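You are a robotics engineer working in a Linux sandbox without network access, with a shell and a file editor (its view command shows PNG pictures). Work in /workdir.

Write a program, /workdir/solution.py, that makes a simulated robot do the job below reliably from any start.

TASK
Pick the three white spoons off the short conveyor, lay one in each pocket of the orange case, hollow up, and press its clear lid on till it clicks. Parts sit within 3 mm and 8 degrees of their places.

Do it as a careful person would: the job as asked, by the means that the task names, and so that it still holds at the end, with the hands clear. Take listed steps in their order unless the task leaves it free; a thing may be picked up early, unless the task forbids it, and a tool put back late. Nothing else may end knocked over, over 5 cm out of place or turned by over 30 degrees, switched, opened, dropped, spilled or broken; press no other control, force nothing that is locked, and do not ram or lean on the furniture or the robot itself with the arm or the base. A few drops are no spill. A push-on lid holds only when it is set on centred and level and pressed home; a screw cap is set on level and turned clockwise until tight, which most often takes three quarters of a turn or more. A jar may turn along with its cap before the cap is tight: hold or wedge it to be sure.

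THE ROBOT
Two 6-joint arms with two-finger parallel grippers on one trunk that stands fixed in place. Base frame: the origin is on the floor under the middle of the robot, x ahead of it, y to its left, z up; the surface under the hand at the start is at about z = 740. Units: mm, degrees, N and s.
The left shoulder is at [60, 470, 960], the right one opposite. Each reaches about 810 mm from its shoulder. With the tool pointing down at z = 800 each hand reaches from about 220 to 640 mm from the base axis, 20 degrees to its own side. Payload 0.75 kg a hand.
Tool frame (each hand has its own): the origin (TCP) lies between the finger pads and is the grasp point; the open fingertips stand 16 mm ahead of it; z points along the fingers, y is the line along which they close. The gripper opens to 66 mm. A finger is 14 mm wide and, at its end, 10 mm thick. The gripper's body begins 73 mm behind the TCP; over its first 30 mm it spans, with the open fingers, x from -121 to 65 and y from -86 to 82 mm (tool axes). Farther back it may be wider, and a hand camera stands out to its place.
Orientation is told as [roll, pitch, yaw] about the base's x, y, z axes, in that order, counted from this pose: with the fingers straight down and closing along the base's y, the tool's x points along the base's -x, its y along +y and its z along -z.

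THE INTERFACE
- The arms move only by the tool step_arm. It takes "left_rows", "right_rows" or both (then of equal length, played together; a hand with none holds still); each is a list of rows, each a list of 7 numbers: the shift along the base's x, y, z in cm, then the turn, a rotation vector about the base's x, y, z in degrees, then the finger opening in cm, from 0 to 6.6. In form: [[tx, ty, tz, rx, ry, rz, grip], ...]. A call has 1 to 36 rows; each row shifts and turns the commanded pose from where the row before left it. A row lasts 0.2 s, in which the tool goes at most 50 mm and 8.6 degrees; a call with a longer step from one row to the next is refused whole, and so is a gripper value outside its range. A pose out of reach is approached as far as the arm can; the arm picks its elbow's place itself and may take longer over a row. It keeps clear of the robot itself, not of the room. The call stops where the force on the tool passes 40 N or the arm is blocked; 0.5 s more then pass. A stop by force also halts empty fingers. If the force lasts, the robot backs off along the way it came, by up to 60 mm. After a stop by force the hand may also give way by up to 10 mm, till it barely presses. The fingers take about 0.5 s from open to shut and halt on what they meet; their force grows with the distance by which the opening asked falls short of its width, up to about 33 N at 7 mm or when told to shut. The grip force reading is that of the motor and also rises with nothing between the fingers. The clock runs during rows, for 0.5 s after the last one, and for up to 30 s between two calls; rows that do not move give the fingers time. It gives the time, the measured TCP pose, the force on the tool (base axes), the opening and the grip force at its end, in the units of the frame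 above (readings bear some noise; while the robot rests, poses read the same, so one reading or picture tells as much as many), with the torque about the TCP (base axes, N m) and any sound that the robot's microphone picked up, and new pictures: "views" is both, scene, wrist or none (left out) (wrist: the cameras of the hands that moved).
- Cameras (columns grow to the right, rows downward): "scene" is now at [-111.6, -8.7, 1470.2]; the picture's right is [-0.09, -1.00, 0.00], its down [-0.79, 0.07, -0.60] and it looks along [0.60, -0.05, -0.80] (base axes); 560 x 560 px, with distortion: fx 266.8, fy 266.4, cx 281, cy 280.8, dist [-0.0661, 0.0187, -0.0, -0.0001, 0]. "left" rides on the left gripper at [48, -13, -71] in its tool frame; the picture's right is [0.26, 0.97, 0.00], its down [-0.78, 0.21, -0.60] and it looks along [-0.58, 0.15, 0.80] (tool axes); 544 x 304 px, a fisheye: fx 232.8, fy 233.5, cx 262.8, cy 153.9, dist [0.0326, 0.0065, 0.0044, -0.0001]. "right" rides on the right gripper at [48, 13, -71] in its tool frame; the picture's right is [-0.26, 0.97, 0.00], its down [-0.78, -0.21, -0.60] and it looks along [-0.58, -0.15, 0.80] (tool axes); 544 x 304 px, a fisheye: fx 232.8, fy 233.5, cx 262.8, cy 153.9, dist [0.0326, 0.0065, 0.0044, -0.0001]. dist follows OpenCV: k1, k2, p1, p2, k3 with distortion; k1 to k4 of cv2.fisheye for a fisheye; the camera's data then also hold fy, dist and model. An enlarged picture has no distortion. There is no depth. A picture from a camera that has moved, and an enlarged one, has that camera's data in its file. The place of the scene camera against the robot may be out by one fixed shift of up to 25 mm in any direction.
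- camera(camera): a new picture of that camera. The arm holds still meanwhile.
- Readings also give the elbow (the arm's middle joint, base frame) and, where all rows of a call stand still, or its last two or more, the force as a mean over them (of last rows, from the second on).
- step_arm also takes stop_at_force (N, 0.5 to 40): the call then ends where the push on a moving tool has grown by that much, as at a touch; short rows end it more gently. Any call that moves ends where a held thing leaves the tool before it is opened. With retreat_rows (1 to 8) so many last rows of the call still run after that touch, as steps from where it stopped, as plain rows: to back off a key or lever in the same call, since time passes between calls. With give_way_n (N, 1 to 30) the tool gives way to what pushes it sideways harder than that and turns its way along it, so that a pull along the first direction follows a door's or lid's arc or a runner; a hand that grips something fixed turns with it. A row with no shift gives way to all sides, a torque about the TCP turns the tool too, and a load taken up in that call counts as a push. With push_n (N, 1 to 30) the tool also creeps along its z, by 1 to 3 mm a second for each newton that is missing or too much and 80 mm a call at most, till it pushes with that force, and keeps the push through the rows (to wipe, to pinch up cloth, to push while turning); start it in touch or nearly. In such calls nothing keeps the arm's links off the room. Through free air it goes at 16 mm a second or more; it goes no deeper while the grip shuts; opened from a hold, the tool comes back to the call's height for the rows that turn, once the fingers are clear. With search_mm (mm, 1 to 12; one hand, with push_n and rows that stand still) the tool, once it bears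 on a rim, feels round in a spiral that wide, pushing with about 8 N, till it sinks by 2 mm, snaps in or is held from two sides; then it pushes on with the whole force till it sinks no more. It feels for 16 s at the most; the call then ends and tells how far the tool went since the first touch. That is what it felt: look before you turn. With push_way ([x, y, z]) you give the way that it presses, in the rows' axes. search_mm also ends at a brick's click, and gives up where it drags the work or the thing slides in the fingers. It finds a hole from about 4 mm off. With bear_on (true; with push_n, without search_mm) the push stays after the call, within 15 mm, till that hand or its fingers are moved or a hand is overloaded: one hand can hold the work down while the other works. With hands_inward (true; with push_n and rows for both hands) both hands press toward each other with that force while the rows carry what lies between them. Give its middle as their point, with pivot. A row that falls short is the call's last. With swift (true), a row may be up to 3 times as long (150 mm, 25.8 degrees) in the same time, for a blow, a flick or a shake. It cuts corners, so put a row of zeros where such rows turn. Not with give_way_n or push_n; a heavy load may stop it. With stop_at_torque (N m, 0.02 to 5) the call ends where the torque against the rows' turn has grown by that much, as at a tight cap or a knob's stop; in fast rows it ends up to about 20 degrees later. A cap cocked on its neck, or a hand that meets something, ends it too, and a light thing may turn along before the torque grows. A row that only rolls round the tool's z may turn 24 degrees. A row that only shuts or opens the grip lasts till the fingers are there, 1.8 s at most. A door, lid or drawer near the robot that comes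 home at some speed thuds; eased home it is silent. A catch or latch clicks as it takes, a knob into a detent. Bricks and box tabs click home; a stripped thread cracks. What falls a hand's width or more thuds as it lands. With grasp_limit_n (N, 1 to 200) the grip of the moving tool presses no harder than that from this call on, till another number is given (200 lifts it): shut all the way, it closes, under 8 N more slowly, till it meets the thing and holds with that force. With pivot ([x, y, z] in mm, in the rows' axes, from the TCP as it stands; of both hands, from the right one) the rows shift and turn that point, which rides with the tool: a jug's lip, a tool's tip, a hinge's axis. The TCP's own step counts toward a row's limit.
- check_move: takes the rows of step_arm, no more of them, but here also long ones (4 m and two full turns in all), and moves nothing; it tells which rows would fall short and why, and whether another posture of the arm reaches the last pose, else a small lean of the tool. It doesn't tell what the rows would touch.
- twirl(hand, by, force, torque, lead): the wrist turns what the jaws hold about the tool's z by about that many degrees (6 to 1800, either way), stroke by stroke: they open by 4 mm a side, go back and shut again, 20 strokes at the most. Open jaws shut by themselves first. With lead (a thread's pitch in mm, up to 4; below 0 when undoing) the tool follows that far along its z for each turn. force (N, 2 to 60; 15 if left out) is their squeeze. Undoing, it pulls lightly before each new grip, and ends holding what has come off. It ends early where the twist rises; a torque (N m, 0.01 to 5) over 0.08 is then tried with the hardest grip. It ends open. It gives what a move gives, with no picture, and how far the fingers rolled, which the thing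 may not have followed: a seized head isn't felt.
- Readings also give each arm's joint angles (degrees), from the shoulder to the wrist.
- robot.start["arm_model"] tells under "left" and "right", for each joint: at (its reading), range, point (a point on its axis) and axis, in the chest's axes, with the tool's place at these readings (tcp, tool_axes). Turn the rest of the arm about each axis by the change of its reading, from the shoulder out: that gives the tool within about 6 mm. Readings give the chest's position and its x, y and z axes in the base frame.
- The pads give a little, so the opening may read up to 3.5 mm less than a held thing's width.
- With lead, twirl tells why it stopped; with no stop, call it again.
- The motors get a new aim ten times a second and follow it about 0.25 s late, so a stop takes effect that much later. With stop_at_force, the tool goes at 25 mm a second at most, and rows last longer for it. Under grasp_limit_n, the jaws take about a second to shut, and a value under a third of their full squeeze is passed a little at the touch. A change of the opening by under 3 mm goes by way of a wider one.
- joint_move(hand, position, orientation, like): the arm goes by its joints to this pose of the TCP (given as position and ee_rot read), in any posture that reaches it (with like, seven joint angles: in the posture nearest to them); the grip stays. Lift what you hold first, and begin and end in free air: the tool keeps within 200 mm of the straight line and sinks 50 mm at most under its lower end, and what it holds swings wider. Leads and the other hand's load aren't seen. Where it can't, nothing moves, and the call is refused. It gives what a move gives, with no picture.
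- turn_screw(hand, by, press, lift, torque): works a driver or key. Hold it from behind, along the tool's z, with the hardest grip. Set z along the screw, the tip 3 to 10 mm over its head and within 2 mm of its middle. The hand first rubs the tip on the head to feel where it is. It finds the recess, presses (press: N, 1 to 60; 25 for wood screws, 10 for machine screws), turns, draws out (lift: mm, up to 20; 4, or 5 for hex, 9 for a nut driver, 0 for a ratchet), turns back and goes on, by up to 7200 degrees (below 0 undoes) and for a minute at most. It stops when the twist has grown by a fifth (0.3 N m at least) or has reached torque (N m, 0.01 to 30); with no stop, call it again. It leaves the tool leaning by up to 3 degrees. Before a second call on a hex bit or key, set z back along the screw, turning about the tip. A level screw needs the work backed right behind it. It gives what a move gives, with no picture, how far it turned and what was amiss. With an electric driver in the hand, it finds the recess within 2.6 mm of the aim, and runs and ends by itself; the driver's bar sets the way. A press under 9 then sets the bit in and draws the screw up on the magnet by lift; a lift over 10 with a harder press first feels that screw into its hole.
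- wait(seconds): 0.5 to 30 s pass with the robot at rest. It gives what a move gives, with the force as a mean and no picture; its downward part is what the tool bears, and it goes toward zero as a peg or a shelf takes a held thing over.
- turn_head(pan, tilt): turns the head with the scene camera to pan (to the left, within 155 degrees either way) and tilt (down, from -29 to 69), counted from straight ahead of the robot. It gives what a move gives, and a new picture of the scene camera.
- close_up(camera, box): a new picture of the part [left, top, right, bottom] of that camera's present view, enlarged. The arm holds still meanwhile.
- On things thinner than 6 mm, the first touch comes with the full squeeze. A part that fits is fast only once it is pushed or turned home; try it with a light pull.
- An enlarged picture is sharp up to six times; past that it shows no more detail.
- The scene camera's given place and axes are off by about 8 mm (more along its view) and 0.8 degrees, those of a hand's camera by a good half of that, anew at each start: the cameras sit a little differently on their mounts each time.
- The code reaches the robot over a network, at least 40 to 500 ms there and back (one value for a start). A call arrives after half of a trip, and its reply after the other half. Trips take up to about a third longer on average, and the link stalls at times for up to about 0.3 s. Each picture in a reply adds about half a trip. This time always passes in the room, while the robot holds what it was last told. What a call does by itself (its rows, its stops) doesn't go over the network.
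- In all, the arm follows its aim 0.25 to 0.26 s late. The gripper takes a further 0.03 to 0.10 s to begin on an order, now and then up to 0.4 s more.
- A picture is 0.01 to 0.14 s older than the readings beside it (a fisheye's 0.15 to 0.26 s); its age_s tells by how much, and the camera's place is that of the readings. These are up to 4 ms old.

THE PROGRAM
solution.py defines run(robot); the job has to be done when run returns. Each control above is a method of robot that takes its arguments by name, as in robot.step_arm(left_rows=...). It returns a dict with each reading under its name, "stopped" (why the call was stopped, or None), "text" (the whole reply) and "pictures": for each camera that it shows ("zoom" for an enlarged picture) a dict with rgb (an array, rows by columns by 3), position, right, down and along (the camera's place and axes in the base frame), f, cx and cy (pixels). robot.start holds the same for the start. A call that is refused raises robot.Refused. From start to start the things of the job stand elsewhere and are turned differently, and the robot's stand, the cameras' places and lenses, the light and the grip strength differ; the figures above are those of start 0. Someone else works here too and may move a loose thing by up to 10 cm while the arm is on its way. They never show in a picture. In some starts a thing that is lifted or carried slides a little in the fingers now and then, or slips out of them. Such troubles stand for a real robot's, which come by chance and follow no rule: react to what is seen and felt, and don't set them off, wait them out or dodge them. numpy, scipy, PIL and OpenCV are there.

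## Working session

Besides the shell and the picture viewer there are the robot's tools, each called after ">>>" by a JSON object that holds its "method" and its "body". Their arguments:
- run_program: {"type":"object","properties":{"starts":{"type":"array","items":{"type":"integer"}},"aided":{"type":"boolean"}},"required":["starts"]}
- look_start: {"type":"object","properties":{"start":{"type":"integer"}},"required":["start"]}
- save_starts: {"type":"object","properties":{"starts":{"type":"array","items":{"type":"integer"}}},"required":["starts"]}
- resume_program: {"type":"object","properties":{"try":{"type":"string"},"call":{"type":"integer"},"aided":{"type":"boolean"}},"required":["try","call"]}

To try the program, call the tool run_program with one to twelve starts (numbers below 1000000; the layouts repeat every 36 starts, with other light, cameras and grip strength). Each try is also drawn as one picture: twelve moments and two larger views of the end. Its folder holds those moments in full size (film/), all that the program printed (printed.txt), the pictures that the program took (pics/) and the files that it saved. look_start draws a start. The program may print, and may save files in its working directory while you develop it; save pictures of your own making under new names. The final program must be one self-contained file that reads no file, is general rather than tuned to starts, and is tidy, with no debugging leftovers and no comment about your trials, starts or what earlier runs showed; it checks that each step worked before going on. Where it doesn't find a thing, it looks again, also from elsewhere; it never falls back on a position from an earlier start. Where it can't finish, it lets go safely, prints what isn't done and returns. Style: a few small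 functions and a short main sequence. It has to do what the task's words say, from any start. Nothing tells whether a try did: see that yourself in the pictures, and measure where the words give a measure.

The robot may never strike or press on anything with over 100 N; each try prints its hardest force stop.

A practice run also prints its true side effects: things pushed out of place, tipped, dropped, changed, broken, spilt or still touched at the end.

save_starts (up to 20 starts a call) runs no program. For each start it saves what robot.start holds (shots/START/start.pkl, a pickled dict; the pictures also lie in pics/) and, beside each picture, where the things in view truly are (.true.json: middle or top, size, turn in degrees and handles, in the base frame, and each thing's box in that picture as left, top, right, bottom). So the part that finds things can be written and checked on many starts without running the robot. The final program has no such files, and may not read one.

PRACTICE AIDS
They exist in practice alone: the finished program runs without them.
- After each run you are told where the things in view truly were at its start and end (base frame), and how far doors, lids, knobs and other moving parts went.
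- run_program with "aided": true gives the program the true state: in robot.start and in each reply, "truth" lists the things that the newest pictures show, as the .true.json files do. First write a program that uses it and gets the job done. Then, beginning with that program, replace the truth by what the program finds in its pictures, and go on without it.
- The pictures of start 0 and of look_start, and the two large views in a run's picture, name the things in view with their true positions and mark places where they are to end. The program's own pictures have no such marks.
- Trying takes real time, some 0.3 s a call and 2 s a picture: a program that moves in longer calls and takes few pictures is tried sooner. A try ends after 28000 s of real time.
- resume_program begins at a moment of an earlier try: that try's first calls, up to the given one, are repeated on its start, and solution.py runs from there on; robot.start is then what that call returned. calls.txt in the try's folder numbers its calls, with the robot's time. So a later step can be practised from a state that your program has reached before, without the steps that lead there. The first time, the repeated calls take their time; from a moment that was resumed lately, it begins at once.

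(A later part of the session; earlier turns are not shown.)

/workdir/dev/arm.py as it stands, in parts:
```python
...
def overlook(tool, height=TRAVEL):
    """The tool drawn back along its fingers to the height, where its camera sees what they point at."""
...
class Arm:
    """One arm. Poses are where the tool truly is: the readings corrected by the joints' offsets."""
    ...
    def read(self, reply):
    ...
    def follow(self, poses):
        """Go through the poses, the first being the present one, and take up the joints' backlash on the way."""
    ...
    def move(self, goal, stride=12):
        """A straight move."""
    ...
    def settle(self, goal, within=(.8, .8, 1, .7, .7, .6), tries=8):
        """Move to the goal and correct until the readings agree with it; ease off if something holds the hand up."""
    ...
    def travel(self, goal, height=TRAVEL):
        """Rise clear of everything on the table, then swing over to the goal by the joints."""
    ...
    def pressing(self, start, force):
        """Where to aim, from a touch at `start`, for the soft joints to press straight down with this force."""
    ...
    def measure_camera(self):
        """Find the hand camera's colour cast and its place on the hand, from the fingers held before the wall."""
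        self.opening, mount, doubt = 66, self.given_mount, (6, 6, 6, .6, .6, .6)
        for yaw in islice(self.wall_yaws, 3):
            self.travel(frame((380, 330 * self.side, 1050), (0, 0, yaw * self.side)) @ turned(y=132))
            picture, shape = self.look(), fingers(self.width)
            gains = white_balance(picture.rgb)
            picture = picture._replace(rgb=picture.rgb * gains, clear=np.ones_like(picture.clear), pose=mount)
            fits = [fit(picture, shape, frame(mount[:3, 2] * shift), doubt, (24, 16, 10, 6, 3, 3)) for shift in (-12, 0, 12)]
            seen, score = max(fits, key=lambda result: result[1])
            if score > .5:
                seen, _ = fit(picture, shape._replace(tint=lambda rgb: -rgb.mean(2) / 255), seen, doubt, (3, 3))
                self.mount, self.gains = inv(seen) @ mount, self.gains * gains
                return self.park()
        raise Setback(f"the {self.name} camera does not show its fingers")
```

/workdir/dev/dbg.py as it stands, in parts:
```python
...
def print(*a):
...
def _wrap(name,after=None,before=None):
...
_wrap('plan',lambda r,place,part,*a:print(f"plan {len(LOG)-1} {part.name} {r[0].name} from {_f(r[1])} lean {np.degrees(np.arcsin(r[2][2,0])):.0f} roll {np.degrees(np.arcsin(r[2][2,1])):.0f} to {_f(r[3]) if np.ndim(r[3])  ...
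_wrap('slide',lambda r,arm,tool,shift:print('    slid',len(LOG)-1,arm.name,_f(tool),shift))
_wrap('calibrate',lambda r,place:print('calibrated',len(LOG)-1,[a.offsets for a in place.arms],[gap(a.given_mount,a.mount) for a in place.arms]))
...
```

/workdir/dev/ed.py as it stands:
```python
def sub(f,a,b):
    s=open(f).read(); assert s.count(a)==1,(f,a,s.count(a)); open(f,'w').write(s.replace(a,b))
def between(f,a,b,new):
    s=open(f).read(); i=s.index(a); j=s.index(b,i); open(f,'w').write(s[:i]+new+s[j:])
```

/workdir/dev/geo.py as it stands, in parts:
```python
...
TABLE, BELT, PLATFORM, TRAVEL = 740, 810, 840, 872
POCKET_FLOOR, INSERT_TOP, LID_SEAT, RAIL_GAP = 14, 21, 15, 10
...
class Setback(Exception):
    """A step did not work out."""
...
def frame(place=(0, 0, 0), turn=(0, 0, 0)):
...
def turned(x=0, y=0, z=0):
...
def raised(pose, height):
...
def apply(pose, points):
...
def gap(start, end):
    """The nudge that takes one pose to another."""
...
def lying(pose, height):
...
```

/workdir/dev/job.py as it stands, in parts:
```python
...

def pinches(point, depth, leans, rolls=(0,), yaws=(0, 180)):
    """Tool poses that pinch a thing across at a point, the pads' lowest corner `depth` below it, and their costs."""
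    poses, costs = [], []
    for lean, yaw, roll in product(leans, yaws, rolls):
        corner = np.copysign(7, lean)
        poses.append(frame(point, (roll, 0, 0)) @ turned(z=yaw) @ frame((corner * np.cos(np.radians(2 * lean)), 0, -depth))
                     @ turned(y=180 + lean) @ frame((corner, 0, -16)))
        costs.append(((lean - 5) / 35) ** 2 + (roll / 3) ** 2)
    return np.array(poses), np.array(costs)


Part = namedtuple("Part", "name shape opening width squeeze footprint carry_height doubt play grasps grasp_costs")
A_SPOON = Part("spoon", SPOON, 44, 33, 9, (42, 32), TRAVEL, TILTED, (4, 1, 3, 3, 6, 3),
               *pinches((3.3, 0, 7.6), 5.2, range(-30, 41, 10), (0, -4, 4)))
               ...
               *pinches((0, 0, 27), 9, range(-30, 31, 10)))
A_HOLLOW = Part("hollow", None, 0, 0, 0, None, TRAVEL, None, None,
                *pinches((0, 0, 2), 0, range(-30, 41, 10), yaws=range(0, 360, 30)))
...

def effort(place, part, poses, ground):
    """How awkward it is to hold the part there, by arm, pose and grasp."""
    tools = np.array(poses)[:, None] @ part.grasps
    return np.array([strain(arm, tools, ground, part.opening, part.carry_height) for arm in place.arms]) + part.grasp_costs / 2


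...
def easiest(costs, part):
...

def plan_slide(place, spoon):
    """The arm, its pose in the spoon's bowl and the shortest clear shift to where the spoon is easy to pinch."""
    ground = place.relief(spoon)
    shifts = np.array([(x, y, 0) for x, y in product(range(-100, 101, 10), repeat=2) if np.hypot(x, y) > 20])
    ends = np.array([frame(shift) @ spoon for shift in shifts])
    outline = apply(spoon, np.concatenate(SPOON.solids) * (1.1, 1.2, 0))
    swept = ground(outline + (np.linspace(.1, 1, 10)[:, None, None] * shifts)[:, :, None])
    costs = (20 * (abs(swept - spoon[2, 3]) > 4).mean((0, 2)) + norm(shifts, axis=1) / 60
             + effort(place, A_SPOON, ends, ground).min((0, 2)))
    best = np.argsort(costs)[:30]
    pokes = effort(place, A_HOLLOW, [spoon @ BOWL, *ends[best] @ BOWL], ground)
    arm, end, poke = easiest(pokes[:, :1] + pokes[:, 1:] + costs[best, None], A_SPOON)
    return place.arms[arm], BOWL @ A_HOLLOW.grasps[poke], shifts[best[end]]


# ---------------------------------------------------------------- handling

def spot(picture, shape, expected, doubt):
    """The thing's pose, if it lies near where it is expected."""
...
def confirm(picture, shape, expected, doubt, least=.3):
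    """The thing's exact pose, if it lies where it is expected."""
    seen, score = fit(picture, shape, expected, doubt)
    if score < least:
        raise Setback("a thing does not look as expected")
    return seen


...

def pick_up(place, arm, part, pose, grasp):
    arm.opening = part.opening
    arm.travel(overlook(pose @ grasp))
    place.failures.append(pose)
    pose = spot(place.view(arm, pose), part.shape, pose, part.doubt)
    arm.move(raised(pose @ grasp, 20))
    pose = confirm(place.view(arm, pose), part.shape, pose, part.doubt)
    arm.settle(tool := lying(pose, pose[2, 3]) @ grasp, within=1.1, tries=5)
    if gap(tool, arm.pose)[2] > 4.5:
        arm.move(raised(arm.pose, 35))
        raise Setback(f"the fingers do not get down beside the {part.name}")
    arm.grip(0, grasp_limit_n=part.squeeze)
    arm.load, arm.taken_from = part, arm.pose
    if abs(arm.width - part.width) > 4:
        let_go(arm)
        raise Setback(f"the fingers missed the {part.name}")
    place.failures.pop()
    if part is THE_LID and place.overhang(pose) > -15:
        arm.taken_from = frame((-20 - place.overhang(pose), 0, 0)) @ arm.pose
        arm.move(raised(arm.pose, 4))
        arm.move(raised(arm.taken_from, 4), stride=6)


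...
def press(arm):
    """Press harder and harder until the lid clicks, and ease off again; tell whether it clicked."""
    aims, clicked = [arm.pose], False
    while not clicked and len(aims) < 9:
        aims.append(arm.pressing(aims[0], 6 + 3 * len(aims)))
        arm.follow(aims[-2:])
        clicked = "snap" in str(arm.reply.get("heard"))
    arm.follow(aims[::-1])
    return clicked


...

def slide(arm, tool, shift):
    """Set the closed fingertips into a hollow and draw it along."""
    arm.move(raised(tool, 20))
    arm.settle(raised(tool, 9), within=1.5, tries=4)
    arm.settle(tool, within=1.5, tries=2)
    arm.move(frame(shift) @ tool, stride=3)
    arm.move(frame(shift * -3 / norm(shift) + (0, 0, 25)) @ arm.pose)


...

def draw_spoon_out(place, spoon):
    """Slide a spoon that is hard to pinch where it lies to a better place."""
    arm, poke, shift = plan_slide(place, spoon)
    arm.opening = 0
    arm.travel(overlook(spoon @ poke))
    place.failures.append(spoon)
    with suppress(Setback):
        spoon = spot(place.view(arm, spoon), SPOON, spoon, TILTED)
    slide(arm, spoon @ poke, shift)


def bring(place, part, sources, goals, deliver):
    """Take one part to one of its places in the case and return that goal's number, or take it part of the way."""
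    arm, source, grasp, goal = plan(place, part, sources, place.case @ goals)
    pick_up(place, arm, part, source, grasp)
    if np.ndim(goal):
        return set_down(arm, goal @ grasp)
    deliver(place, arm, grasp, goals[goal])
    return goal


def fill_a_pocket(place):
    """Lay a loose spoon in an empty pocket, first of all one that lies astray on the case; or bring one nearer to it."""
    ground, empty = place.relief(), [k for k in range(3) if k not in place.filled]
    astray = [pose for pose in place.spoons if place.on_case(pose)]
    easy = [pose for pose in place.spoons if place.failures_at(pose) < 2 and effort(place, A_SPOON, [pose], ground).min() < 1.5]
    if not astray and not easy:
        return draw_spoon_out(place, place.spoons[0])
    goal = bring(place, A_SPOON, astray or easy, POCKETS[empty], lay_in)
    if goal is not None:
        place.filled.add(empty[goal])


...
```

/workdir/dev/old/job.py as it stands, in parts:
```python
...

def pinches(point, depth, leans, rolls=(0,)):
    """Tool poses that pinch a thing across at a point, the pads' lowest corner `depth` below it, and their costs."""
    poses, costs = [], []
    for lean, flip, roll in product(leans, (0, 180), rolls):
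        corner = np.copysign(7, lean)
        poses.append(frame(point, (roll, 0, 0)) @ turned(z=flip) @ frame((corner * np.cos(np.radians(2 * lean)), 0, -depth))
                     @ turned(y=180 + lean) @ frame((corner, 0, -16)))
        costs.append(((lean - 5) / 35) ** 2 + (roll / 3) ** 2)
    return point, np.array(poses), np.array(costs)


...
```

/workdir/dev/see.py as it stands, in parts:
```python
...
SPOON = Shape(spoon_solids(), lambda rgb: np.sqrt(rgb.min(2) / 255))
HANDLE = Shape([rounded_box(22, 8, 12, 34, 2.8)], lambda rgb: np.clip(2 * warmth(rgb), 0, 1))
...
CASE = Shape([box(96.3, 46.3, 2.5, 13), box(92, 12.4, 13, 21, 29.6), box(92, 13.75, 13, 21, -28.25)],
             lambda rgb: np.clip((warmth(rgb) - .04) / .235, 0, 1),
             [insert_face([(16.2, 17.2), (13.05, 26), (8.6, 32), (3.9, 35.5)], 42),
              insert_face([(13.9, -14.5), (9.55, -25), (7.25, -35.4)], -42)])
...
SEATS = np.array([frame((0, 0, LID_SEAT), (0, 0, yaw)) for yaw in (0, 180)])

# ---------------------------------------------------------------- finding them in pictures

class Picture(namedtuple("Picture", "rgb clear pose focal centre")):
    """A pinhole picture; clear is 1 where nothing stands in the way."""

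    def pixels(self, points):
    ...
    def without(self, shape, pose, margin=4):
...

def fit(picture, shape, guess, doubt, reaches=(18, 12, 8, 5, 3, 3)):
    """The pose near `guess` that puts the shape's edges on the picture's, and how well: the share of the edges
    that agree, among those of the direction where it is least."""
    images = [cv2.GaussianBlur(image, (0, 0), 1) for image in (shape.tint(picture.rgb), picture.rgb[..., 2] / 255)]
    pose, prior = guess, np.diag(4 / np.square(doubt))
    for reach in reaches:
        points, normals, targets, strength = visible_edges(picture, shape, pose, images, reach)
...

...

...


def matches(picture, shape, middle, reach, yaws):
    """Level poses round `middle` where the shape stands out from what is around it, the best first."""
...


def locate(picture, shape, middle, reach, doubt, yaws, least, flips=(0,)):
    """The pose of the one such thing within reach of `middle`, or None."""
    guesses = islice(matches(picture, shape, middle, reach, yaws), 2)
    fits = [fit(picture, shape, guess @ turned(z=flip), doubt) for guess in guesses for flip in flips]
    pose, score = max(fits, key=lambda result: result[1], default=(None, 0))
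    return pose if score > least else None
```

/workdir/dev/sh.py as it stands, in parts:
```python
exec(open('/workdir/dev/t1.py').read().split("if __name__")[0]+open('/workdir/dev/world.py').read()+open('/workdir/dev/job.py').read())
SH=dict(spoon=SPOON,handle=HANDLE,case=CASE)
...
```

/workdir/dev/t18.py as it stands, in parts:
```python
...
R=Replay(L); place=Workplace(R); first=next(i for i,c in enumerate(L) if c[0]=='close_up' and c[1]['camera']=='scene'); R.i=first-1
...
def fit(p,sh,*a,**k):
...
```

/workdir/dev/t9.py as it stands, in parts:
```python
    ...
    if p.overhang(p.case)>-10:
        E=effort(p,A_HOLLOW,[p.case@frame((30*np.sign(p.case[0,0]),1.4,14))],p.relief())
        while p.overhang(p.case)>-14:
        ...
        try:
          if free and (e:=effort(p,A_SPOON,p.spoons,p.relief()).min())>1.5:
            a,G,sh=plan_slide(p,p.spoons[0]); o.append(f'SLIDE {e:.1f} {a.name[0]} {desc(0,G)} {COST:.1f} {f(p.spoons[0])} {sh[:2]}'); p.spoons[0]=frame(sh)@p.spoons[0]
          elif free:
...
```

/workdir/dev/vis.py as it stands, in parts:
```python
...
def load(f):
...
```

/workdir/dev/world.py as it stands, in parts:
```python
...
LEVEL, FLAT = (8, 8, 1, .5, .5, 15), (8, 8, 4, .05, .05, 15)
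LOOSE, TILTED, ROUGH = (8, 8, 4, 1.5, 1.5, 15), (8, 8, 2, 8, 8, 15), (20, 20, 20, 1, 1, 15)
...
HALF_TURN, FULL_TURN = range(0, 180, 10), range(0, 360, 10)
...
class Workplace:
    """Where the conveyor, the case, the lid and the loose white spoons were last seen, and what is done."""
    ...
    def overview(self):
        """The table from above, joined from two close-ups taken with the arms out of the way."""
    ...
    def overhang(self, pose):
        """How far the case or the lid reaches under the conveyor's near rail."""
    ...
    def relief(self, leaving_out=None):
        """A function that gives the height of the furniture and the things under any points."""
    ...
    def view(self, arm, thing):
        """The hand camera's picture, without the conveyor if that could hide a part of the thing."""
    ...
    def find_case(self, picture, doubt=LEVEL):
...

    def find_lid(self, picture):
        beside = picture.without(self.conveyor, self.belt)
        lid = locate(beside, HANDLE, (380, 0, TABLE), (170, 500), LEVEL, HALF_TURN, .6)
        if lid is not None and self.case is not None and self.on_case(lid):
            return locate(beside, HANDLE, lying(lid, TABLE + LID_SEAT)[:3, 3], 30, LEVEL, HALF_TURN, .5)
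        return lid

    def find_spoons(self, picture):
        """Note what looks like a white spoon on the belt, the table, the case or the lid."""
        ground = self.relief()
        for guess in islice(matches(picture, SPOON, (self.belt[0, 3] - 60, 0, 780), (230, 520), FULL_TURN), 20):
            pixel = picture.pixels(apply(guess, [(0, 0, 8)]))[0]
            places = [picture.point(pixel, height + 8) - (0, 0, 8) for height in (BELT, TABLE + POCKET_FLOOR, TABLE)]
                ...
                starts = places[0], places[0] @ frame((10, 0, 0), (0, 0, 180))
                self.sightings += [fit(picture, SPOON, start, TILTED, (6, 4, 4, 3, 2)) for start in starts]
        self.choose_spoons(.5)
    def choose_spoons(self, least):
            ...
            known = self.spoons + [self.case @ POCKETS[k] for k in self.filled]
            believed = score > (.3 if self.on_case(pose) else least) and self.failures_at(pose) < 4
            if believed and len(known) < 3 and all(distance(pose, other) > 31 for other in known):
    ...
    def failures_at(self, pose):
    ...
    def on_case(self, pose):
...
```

```bash
cd /workdir/dev; export OMP_NUM_THREADS=1; python3 lg.py 024_start39 135 143 | cut -c1-220; python3 - <<'E'
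import pickle,numpy as np
np.set_printoptions(suppress=True,precision=1,linewidth=200)
L=pickle.load(open('/workdir/runs/024_start39/log.pkl','rb'))
print(np.cumsum(np.array(L[140][1]['left_rows'])*[10,10,10,1,1,1,10],0)[::2,:6]); print(L[139][2]['left_joint angles'],L[140][2]['left_joint angles'],L[139][2]['left_ee_rot'],L[140][2]['left_ee_rot']); print(L[140][2]['text'][:600])
E
python3 t18.py 024_start39 145 210 | cut -c1-200
```

```text
135 l 3 [ 11.6   9.7 -16. ] [538.4, 354.0, 850.2] [-1.2, -0.4, 2.4] w 0.0   case[386, 166, 750] -91 t0 poon[532, 363, 814] -51 t7
136 l 3 [ -2.7  -3.9 -12.2] [537.7, 353.0, 839.4] [-0.1, 0.5, 2.3] w 0.0   case[386, 166, 750] -91 t0 poon[532, 363, 814] -51 t7
137 l 2 [ -1.4   0.  -10.4] [537.0, 351.9, 836.4] [-2.5, 1.1, 12.6] w 0.0   case[386, 166, 750] -91 t0 poon[531, 362, 815] -51 t9
138 l 2 [ 0.1  4.3 -7.5] [537.3, 351.9, 836.2] [-10.7, 1.9, 21.4] w 0.1   case[386, 166, 750] -91 t0 poon[531, 362, 815] -51 t8
139 l 2 [ 3.9 -1.  21.7] [536.7, 351.8, 836.6] [4.1, -2.1, 1.5] w 0.0   case[386, 166, 750] -91 t0 poon[531, 362, 815] -51 t9
140 l 25 [ -3.8 -71.1 -18.3] [546.6, 313.9, 835.7] [2.7, -0.7, 2.4] w 0.0 stopped in row 25 (left hand): the force on the tool passed its limit at 40 N (the readings are from after the stop); the commanded pose is now th
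141 l 5 [ 1.6  0.1 42.9] [545.1, 315.9, 868.4] [0.7, -0.4, -3.9] w 66.2   case[386, 166, 750] -91 t0 poon[546, 339, 814] -64 t0
142 l 36 [-218.8  195.9  126.8] [334.3, 508.5, 1012.3] [5.7, 0.0, 0.6] w 66.2   case[386, 166, 750] -91 t0
[[ -3.4  -5.3 -10.9   0.4   1.1  -0.1]
 [ -3.4 -11.1 -11.6   0.4   1.1  -0.1]
 [ -3.4 -16.8 -12.2   0.4   1.1  -0. ]
 [ -3.5 -22.5 -12.8   0.4   1.1   0.1]
 [ -3.5 -28.2 -13.5   0.5   1.    0.1]
 [ -3.5 -33.9 -14.1   0.5   1.    0.2]
 [ -3.6 -39.7 -14.7   0.5   1.    0.2]
 [ -3.6 -45.4 -15.4   0.5   1.    0.3]
 [ -3.6 -51.1 -16.    0.6   1.    0.3]
 [ -3.7 -56.8 -16.7   0.6   1.    0.4]
 [ -3.7 -62.5 -17.3   0.6   1.    0.4]
 [ -3.8 -68.2 -17.9   0.6   0.9   0.5]
 [ -3.8 -71.1 -18.3   0.6   0.9   0.5]]
[18.9, 32.0, 0.0, 88.5, -15.2, 54.2, -117.6] [23.3, 36.4, 0.0, 80.9, -16.7, 59.0, -110.1] [-2.2, 13.5, -145.0] [-2.7, 14.7, -141.9]
time_s: 307.4
left_position: [546.6, 313.9, 835.7]
left_ee_rot: [-2.7, 14.7, -141.9]
left_ft_force: [2.7, -0.7, 2.4]
left_wrist_torque: [-0.01, 0.12, 0.07]
left_gripper_width: 0.0
left_gripper_force: 0.6
left_joint angles: [23.3, 36.4, 0.0, 80.9, -16.7, 59.0, -110.1]
left_elbow: [268.4, 382.7, 1166.7]
right_position: [328.2, -494.6, 1022.5]
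right_ee_rot: [1.1, 2.8, 0.0]
right_ft_force: [-0.3, 1.3, 0.0]
right_wrist_torque: [0.01, -0.04, -0.01]
right_gripper_width: 66.2
right_gripper_force: 0.1
right_joint angles: [-5.8, -14.4, 0.0, 112.8, 0.8, 84.7, -6.0]
right_elbow: [42.0, -468.9, 1265.3]
lef
[array([542., 337., 810.]), array([386., 166., 754.]), array([386., 107., 754.])]
145 spoon [541.7 336.8 809.7] -66 0.81 [2. 1.]
145 spoon [386.  106.6 753.9] -1 0.65 [-1.  1.]
145 spoon [394.7 106.3 753.8] 179 0.43 [-1.  0.]
145 spoon [386.4 166.1 753.9] 0 0.65 [-1.  0.]
145 spoon [395.5 166.  753.8] 178 0.41 [-1. -1.]
[([546.0, 339.0, 814.0], -64.0, 0), ([386.0, 106.0, 758.0], -2.0, 0), ([387.0, 166.0, 758.0], -2.0, 0)]
[array([382., 110., 754.]), array([384., 228., 754.])]
210 spoon [381.9 110.2 753.9] -1 0.63 [-1. -1.]
210 spoon [391.7 110.  753.9] 178 0.32 [-1.  0.]
210 spoon [383.7 228.5 753.9] 0 0.58 [-1. -0.]
210 spoon [392.6 228.5 753.8] -180 0.38 [-0.  0.]
[([384.0, 229.0, 758.0], -1.0, 0), ([382.0, 109.0, 758.0], -2.0, 0), ([383.0, 170.0, 758.0], -2.0, 0)]
```

View /workdir/pics/m.png

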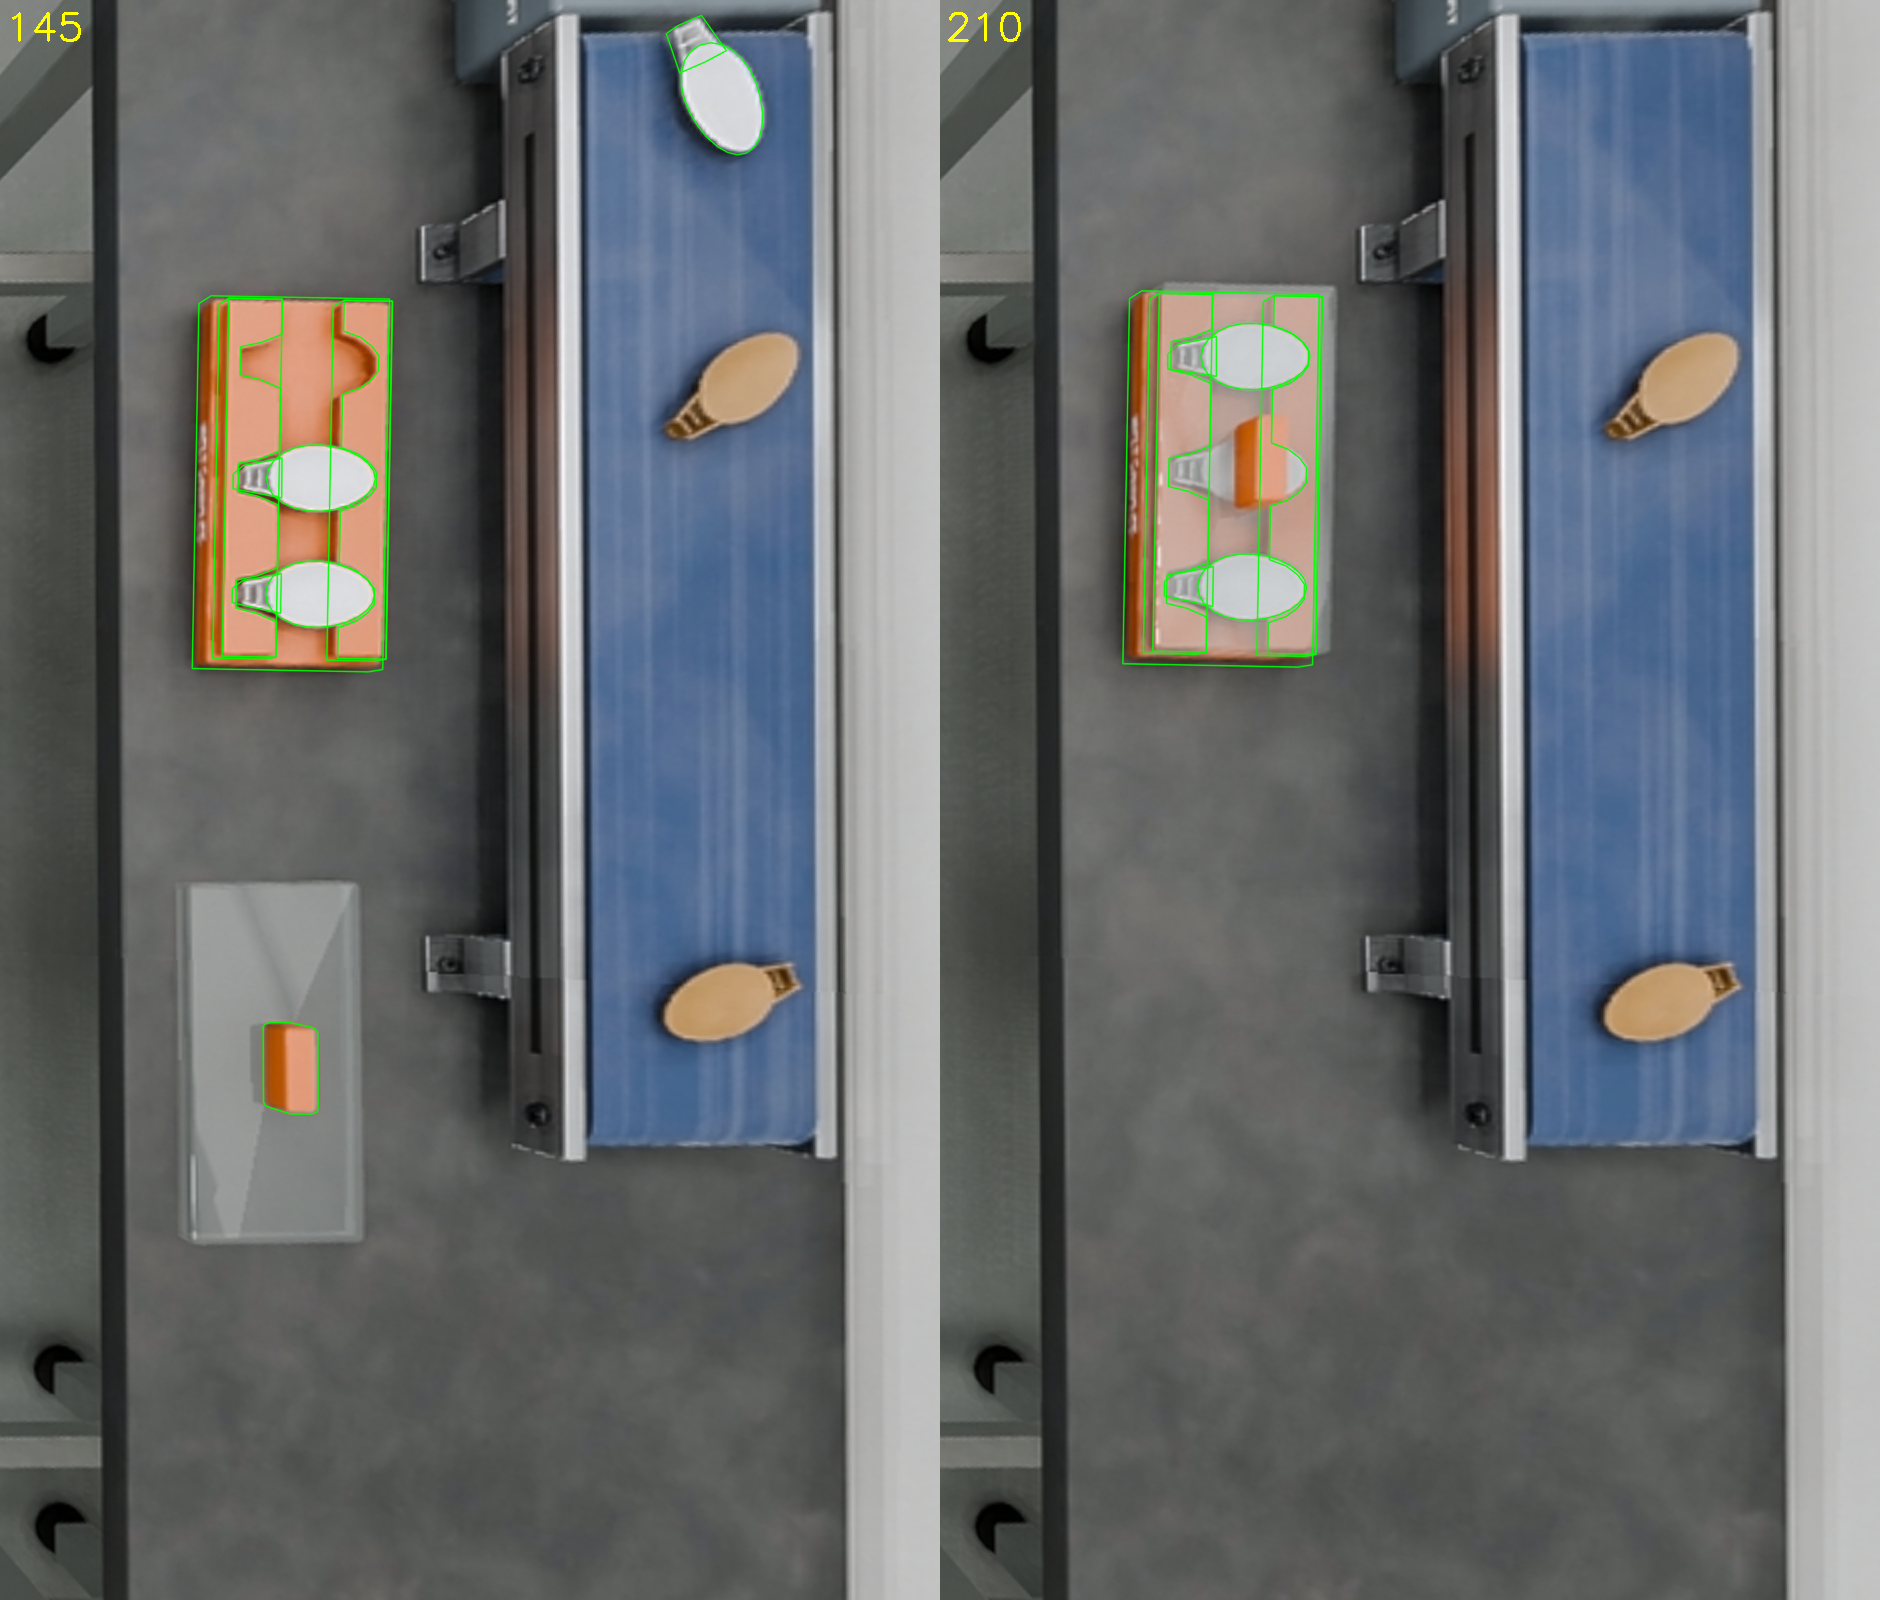

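```bash
cd /workdir/dev; export OMP_NUM_THREADS=1; python3 - <<'E'
from ed import *
between('job.py','A_HOLLOW = ','\n\ndef effort','''A_RAKE = Part("fingertips", None, 12, 0, 0, None, TRAVEL, None, None, *pinches((0, 0, 0), -2.6, range(-40, 41, 10)))
''')
sub('job.py',"def pinches(point, depth, leans, rolls=(0,), yaws=(0, 180)):","def pinches(point, depth, leans, rolls=(0,)):")
sub('job.py',"for lean, yaw, roll in product(leans, yaws, rolls):","for lean, yaw, roll in product(leans, (0, 180), rolls):")
between('job.py','def plan_slide','# ---------------------------------------------------------------- handling','''def plan_push(place, spoon):
    """The arm, its pose behind the spoon and the shortest clear push to where the spoon is easy to pinch."""
    outline, starts, shifts = apply(spoon, np.concatenate(SPOON.solids) * (1.1, 1.2, 0)), [], []
    for bearing, length in product(range(0, 360, 15), range(25, 101, 15)):
        middle = frame(spoon[:3, 3], (0, 0, bearing))
        starts.append(middle @ frame((apply(inv(middle), outline)[:, 0].min() - 10, 0, 0)))
        shifts.append(middle[:3, 0] * length)
    moves, ground = np.array([frame(shift) for shift in shifts]), place.relief(spoon)
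    swept = ground(outline + (np.linspace(.1, 1, 10)[:, None, None] * shifts)[:, :, None])
    costs = (20 * (abs(swept - spoon[2, 3]) > 4).mean((0, 2)) + norm(shifts, axis=1) / 60
             + effort(place, A_SPOON, moves @ spoon, ground).min((0, 2)))
    rakes = effort(place, A_RAKE, starts, ground) + effort(place, A_RAKE, moves @ starts, ground)
    arm, push, rake = easiest(rakes + costs[:, None], A_SPOON)
    return place.arms[arm], inv(spoon) @ starts[push] @ A_RAKE.grasps[rake], shifts[push] * (1 + 8 / norm(shifts[push]))


''')
between('job.py','def slide','def bring','''def rake(arm, tool, shift):
    """Lower the fingertips behind an edge and draw them along."""
    arm.move(raised(tool, 15))
    lower(arm, tool)
    arm.move(frame(shift) @ tool, stride=3)
    arm.move(frame(shift * -4 / norm(shift) + (0, 0, 20)) @ arm.pose)


def draw_case_out(place):
    """Slide the case from under the conveyor's rail, so that the lid can be set on it."""
    channel = frame((30 * np.sign(place.case[0, 0]), 1.4, POCKET_FLOOR), (0, 0, 90))
    arm, _, grasp = easiest(effort(place, A_RAKE, [place.case @ channel], place.relief()), A_RAKE)
    arm, tool = place.arms[arm], channel @ A_RAKE.grasps[grasp]
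    arm.opening = 0
    arm.travel(overlook(place.case @ tool))
    case = confirm(place.view(arm, place.case), CASE, place.case, FLAT)
    rake(arm, case @ tool, case[:3, 1] * -np.sign(case[0, 1]) * (14 + (place.overhang(case) + RAIL_GAP + 4) / 1.3))


def push_spoon(place, spoon):
    """Push a spoon that is hard to pinch where it lies to a better place."""
    place.failures.append(spoon)
    arm, tool, shift = plan_push(place, spoon)
    arm.opening = A_RAKE.opening
    arm.travel(overlook(spoon @ tool))
    with suppress(Setback):
        spoon = spot(place.view(arm, spoon), SPOON, spoon, TILTED)
    rake(arm, spoon @ tool, shift)


''')
sub('job.py','''    arm.settle(tool := lying(pose, pose[2, 3]) @ grasp, within=1.1, tries=5)
    if gap(tool, arm.pose)[2] > 4.5:
        arm.move(raised(arm.pose, 35))
        raise Setback(f"the fingers do not get down beside the {part.name}")
''','''    lower(arm, lying(pose, pose[2, 3]) @ grasp)
''')
sub('job.py','def pick_up','''def lower(arm, tool):
    arm.settle(tool, within=1.1, tries=5)
    if gap(tool, arm.pose)[2] > 4.5:
        arm.move(raised(arm.pose, 35))
        raise Setback("something holds the fingers up")


def pick_up''')
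sub('job.py','''    easy = [pose for pose in place.spoons if place.failures_at(pose) < 2 and effort(place, A_SPOON, [pose], ground).min() < 1.5]
''','''    easy = [pose for pose in place.spoons
            if effort(place, A_SPOON, [pose], ground).min() < (1.6, 9, 0)[place.failures_at(pose) % 3]]
''')
sub('job.py',"draw_spoon_out(place","push_spoon(place")
sub('world.py',"self.failures_at(pose) < 4","self.failures_at(pose) < 6")
between('job.py','    aims, clicked = [arm.pose], False','    return clicked','''    start, clicked = arm.pose, False
    aims = [start, *(arm.pressing(start, force) for force in range(9, 31, 3))]
    for step in zip(aims, aims[1:]):
        arm.follow(step)
        if clicked := "snap" in str(arm.reply.get("heard")):
            break
    arm.follow([step[1], arm.pressing(start, 3)])
''')
sub('job.py',"start, clicked = arm.pose, False","start = arm.pose")
sub('job.py',"    seen, score = fit(picture, shape, expected, doubt)\n","    seen, score = best_of(fit(picture, shape, expected, doubt, reaches) for reaches in (FAR, NEAR))\n")
sub('see.py',"reaches=(18, 12, 8, 5, 3, 3)","reaches=FAR")
sub('see.py',"# ---------------------------------------------------------------- finding them in pictures\n","# ---------------------------------------------------------------- finding them in pictures\n\nFAR, NEAR = (18, 12, 8, 5, 3, 3), (6, 4, 4, 3, 2)\n\n")
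sub('see.py',"def matches(",'''def best_of(fits):
    return max(fits, key=lambda result: result[1], default=(None, 0))


def matches(''')
sub('see.py','''    fits = [fit(picture, shape, guess @ turned(z=flip), doubt) for guess in guesses for flip in flips]
    pose, score = max(fits, key=lambda result: result[1], default=(None, 0))
''','''    pose, score = best_of(fit(picture, shape, guess @ turned(z=flip), doubt) for guess in guesses for flip in flips)
''')
sub('arm.py','''            fits = [fit(picture, shape, frame(mount[:3, 2] * shift), doubt, (24, 16, 10, 6, 3, 3)) for shift in (-12, 0, 12)]
            seen, score = max(fits, key=lambda result: result[1])
''','''            seen, score = best_of(fit(picture, shape, frame(mount[:3, 2] * shift), doubt, (24, 16, 10, 6, 3, 3))
                                  for shift in (-12, 0, 12))
''')
sub('world.py',"TILTED, (6, 4, 4, 3, 2))","TILTED, NEAR)")
between('world.py','    def find_lid','    def find_spoons','''    def find_lid(self, picture):
        if self.closed and self.case is not None:
            lid, score = fit(picture, HANDLE, self.case @ SEATS[0], LEVEL, NEAR)
            if score > .35:
                return lid
        beside = picture.without(self.conveyor, self.belt)
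        lid = locate(beside, HANDLE, (380, 0, TABLE), (170, 500), LEVEL, HALF_TURN, .55)
        if lid is not None and self.case is not None and self.on_case(lid):
            return locate(beside, HANDLE, lying(lid, TABLE + LID_SEAT)[:3, 3], 30, LEVEL, HALF_TURN, .5)
        return lid

''')
sub('dbg.py',"_wrap('slide',","_wrap('rake',")
sub('t9.py',"A_HOLLOW,[p.case@frame((30*np.sign(p.case[0,0]),1.4,14))]","A_RAKE,[p.case@frame((30*np.sign(p.case[0,0]),1.4,14),(0,0,90))]")
sub('t9.py',"plan_slide","plan_push"); sub('t9.py',"min())>1.5","min())>1.6"); sub('t9.py',"frame(sh)@","frame(sh*(1-8/norm(sh)))@")
E
python3 t9.py 2 3 6 16 18 21 23 30 33 34 0 8 | cut -c1-330; cat > k9.py <<'E'
"""closed-lid scores in the last overview"""
exec(open('/workdir/dev/t18.py').read().split("L=pickle.load")[0])
class Replay:
    def __init__(s,L): s.L=L; s.i=0; s.start=L[0][2]
    def __getattr__(s,k):
        def g(**kw):
            s.i+=1; return s.L[s.i][2]
        return g
Arm.park=lambda a:None
for run_ in sys.argv[1:]:
    L=pickle.load(open(f'/workdir/runs/{run_}/log.pkl','rb')); R=Replay(L); place=Workplace(R); I=[i for i,c in enumerate(L) if c[0]=='close_up' and c[1]['camera']=='scene'][::2]; R.i=I[0]-1
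    C=[t for t in L[0][2]['truth'] if t['name']=='spoon case'][0]; C=frame((*C['centre'][:2],740),(0,0,C['yaw']))
    place.head_fix=C@inv(place.find_case(place.overview(),ROUGH)); o=[]
    for i in (I[2],I[-2],I[-1]):
        R.i=i-1; top=place.overview(); case=place.find_case(top); T,s=fit(top,HANDLE,case@SEATS[0],LEVEL,NEAR); o.append(f"{s:.2f} {gap(case,T)[:2].round(1)}")
    print(run_,*o)
E
python3 k9.py 024_start{36,44,45,47,52,66,39}
```

```text
2 l lean-0 0.3 | l lean40 1.3 | r lean30 roll4 5.2 (542, -93, 810, -66)->(509, 10, 810, -90) | l lean30 1.0 | LID r lean-0 2.4(403, -108, 740, -90)->(365, -95, 740, -90) | LID l lean20 1.0 3
3 l lean20 0.5 | l lean30 0.9 | l lean30 2.3 (554, 24, 810, 163)->(521, 130, 810, 180) | l lean-0 0.4 | LID r lean10 1.8(373, -141, 740, 90)->(365, -50, 740, 90) | LID l lean10 0.4 3
6 l lean20 0.5 | r lean10 2.0 (506, -109, 810, -11)->(291, 25, 740, 90) | l lean10 0.4 | SLIDE inf l lean20 0.6 (479, 258, 810, -159) [31.88 -8.54] | l lean-0 0.2 | LID l lean-20 2.1 1
16 l lean-0 0.3 | r lean-10 0.5 | SLIDE inf r lean20 1.0 (512, -65, 810, -52) [-46.36 -12.42] | l lean-30 1.6 | LID r lean20 1.1 0
18 drag [-3. -1. -1.] 0.1 | l lean-0 0.6 | r lean20 2.0 (556, -132, 810, 149)->(533, -185, 810, 165) | r lean-0 0.5 | SLIDE 2.6 r lean30 2.0 (545, -42, 810, -72) [-46.36 -12.42] | r lean20 2.5 (506, -52, 810, -72)->(521, -185, 810, -75) | r lean20 0.6 | LID r lean10 0.4 2
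21 l lean10 0.2 | r lean20 0.8 | r lean30 6.6 (547, -66, 810, 95)->(533, -140, 810, 0) | r lean30 4.2 (533, -140, 810, 0)->(521, -20, 810, 0) | l lean40 2.1 | LID r lean30 1.4 2
23 l lean-0 0.2 | r lean30 2.8 (501, -10, 810, 25)->(459, 55, 810, 90) | l lean-0 0.4 | SLIDE 1.7 l lean30 2.7 (545, 82, 810, 34) [-89.83  24.07] | l lean-0 0.2 | LID l lean10 0.5 1
30 l lean10 0.3 | r lean10 1.0 | l lean30 1.2 | LID r lean20 0.8 0
33 drag [-6. -2. -3.] 0.0 | r lean30 1.0 | r lean10 2.2 (552, -125, 810, 161)->(341, -35, 740, -90) | l lean10 0.4 | SLIDE inf l lean10 4.2 (539, 163, 810, -44) [-48.   0.] | l lean10 roll4 2.9 | LID r lean-0 3.1(422, -170, 740, -62)->(365, -110, 740, -90) | LID l lean30 1.6 4
34 l lean-0 0.3 | l lean-30 1.3 | SLIDE 3.0 r lean30 1.6 (540, -67, 810, -59) [-46.36 -12.42] | l lean40 4.3 (501, -77, 810, -59)->(521, 85, 810, 0) | l lean10 0.3 | LID l lean20 0.8 1
0 drag [-25.  -9. -12.] 0.2 | l lean-0 0.4 | r lean20 0.7 | l lean30 1.3 | LID r lean30 1.4 0
8 drag [-29.   1.   8.] 0.1 | l lean-0 0.3 | r lean20 0.9 | l lean10 roll-4 3.7 | LID r lean20 1.0 1
024_start36 0.00 [0. 0.] 0.00 [1.5 0.4] 0.80 [0.4 0.3]
024_start44 0.00 [-1.9  0.1] 0.00 [-1.3 -0.1] 0.69 [-0.2  0.3]
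024_start45 0.00 [-0.  0.] 0.00 [-0.4  3.6] 0.46 [-0.2 -1.7]
024_start47 0.03 [1.6 1.4] 0.11 [-5.1  0.6] 0.80 [-0.2 -0.5]
024_start52 0.05 [1.  0.3] 0.02 [-0.7  0.8] 0.70 [-0.3  2.8]
024_start66 0.00 [3.4 0.5] 0.00 [0.4 0. ] 0.75 [0.8 1.8]
024_start39 0.10 [1.2 1.9] 0.53 [-1.   1.2] 0.53 [-1.3  2.3]
```

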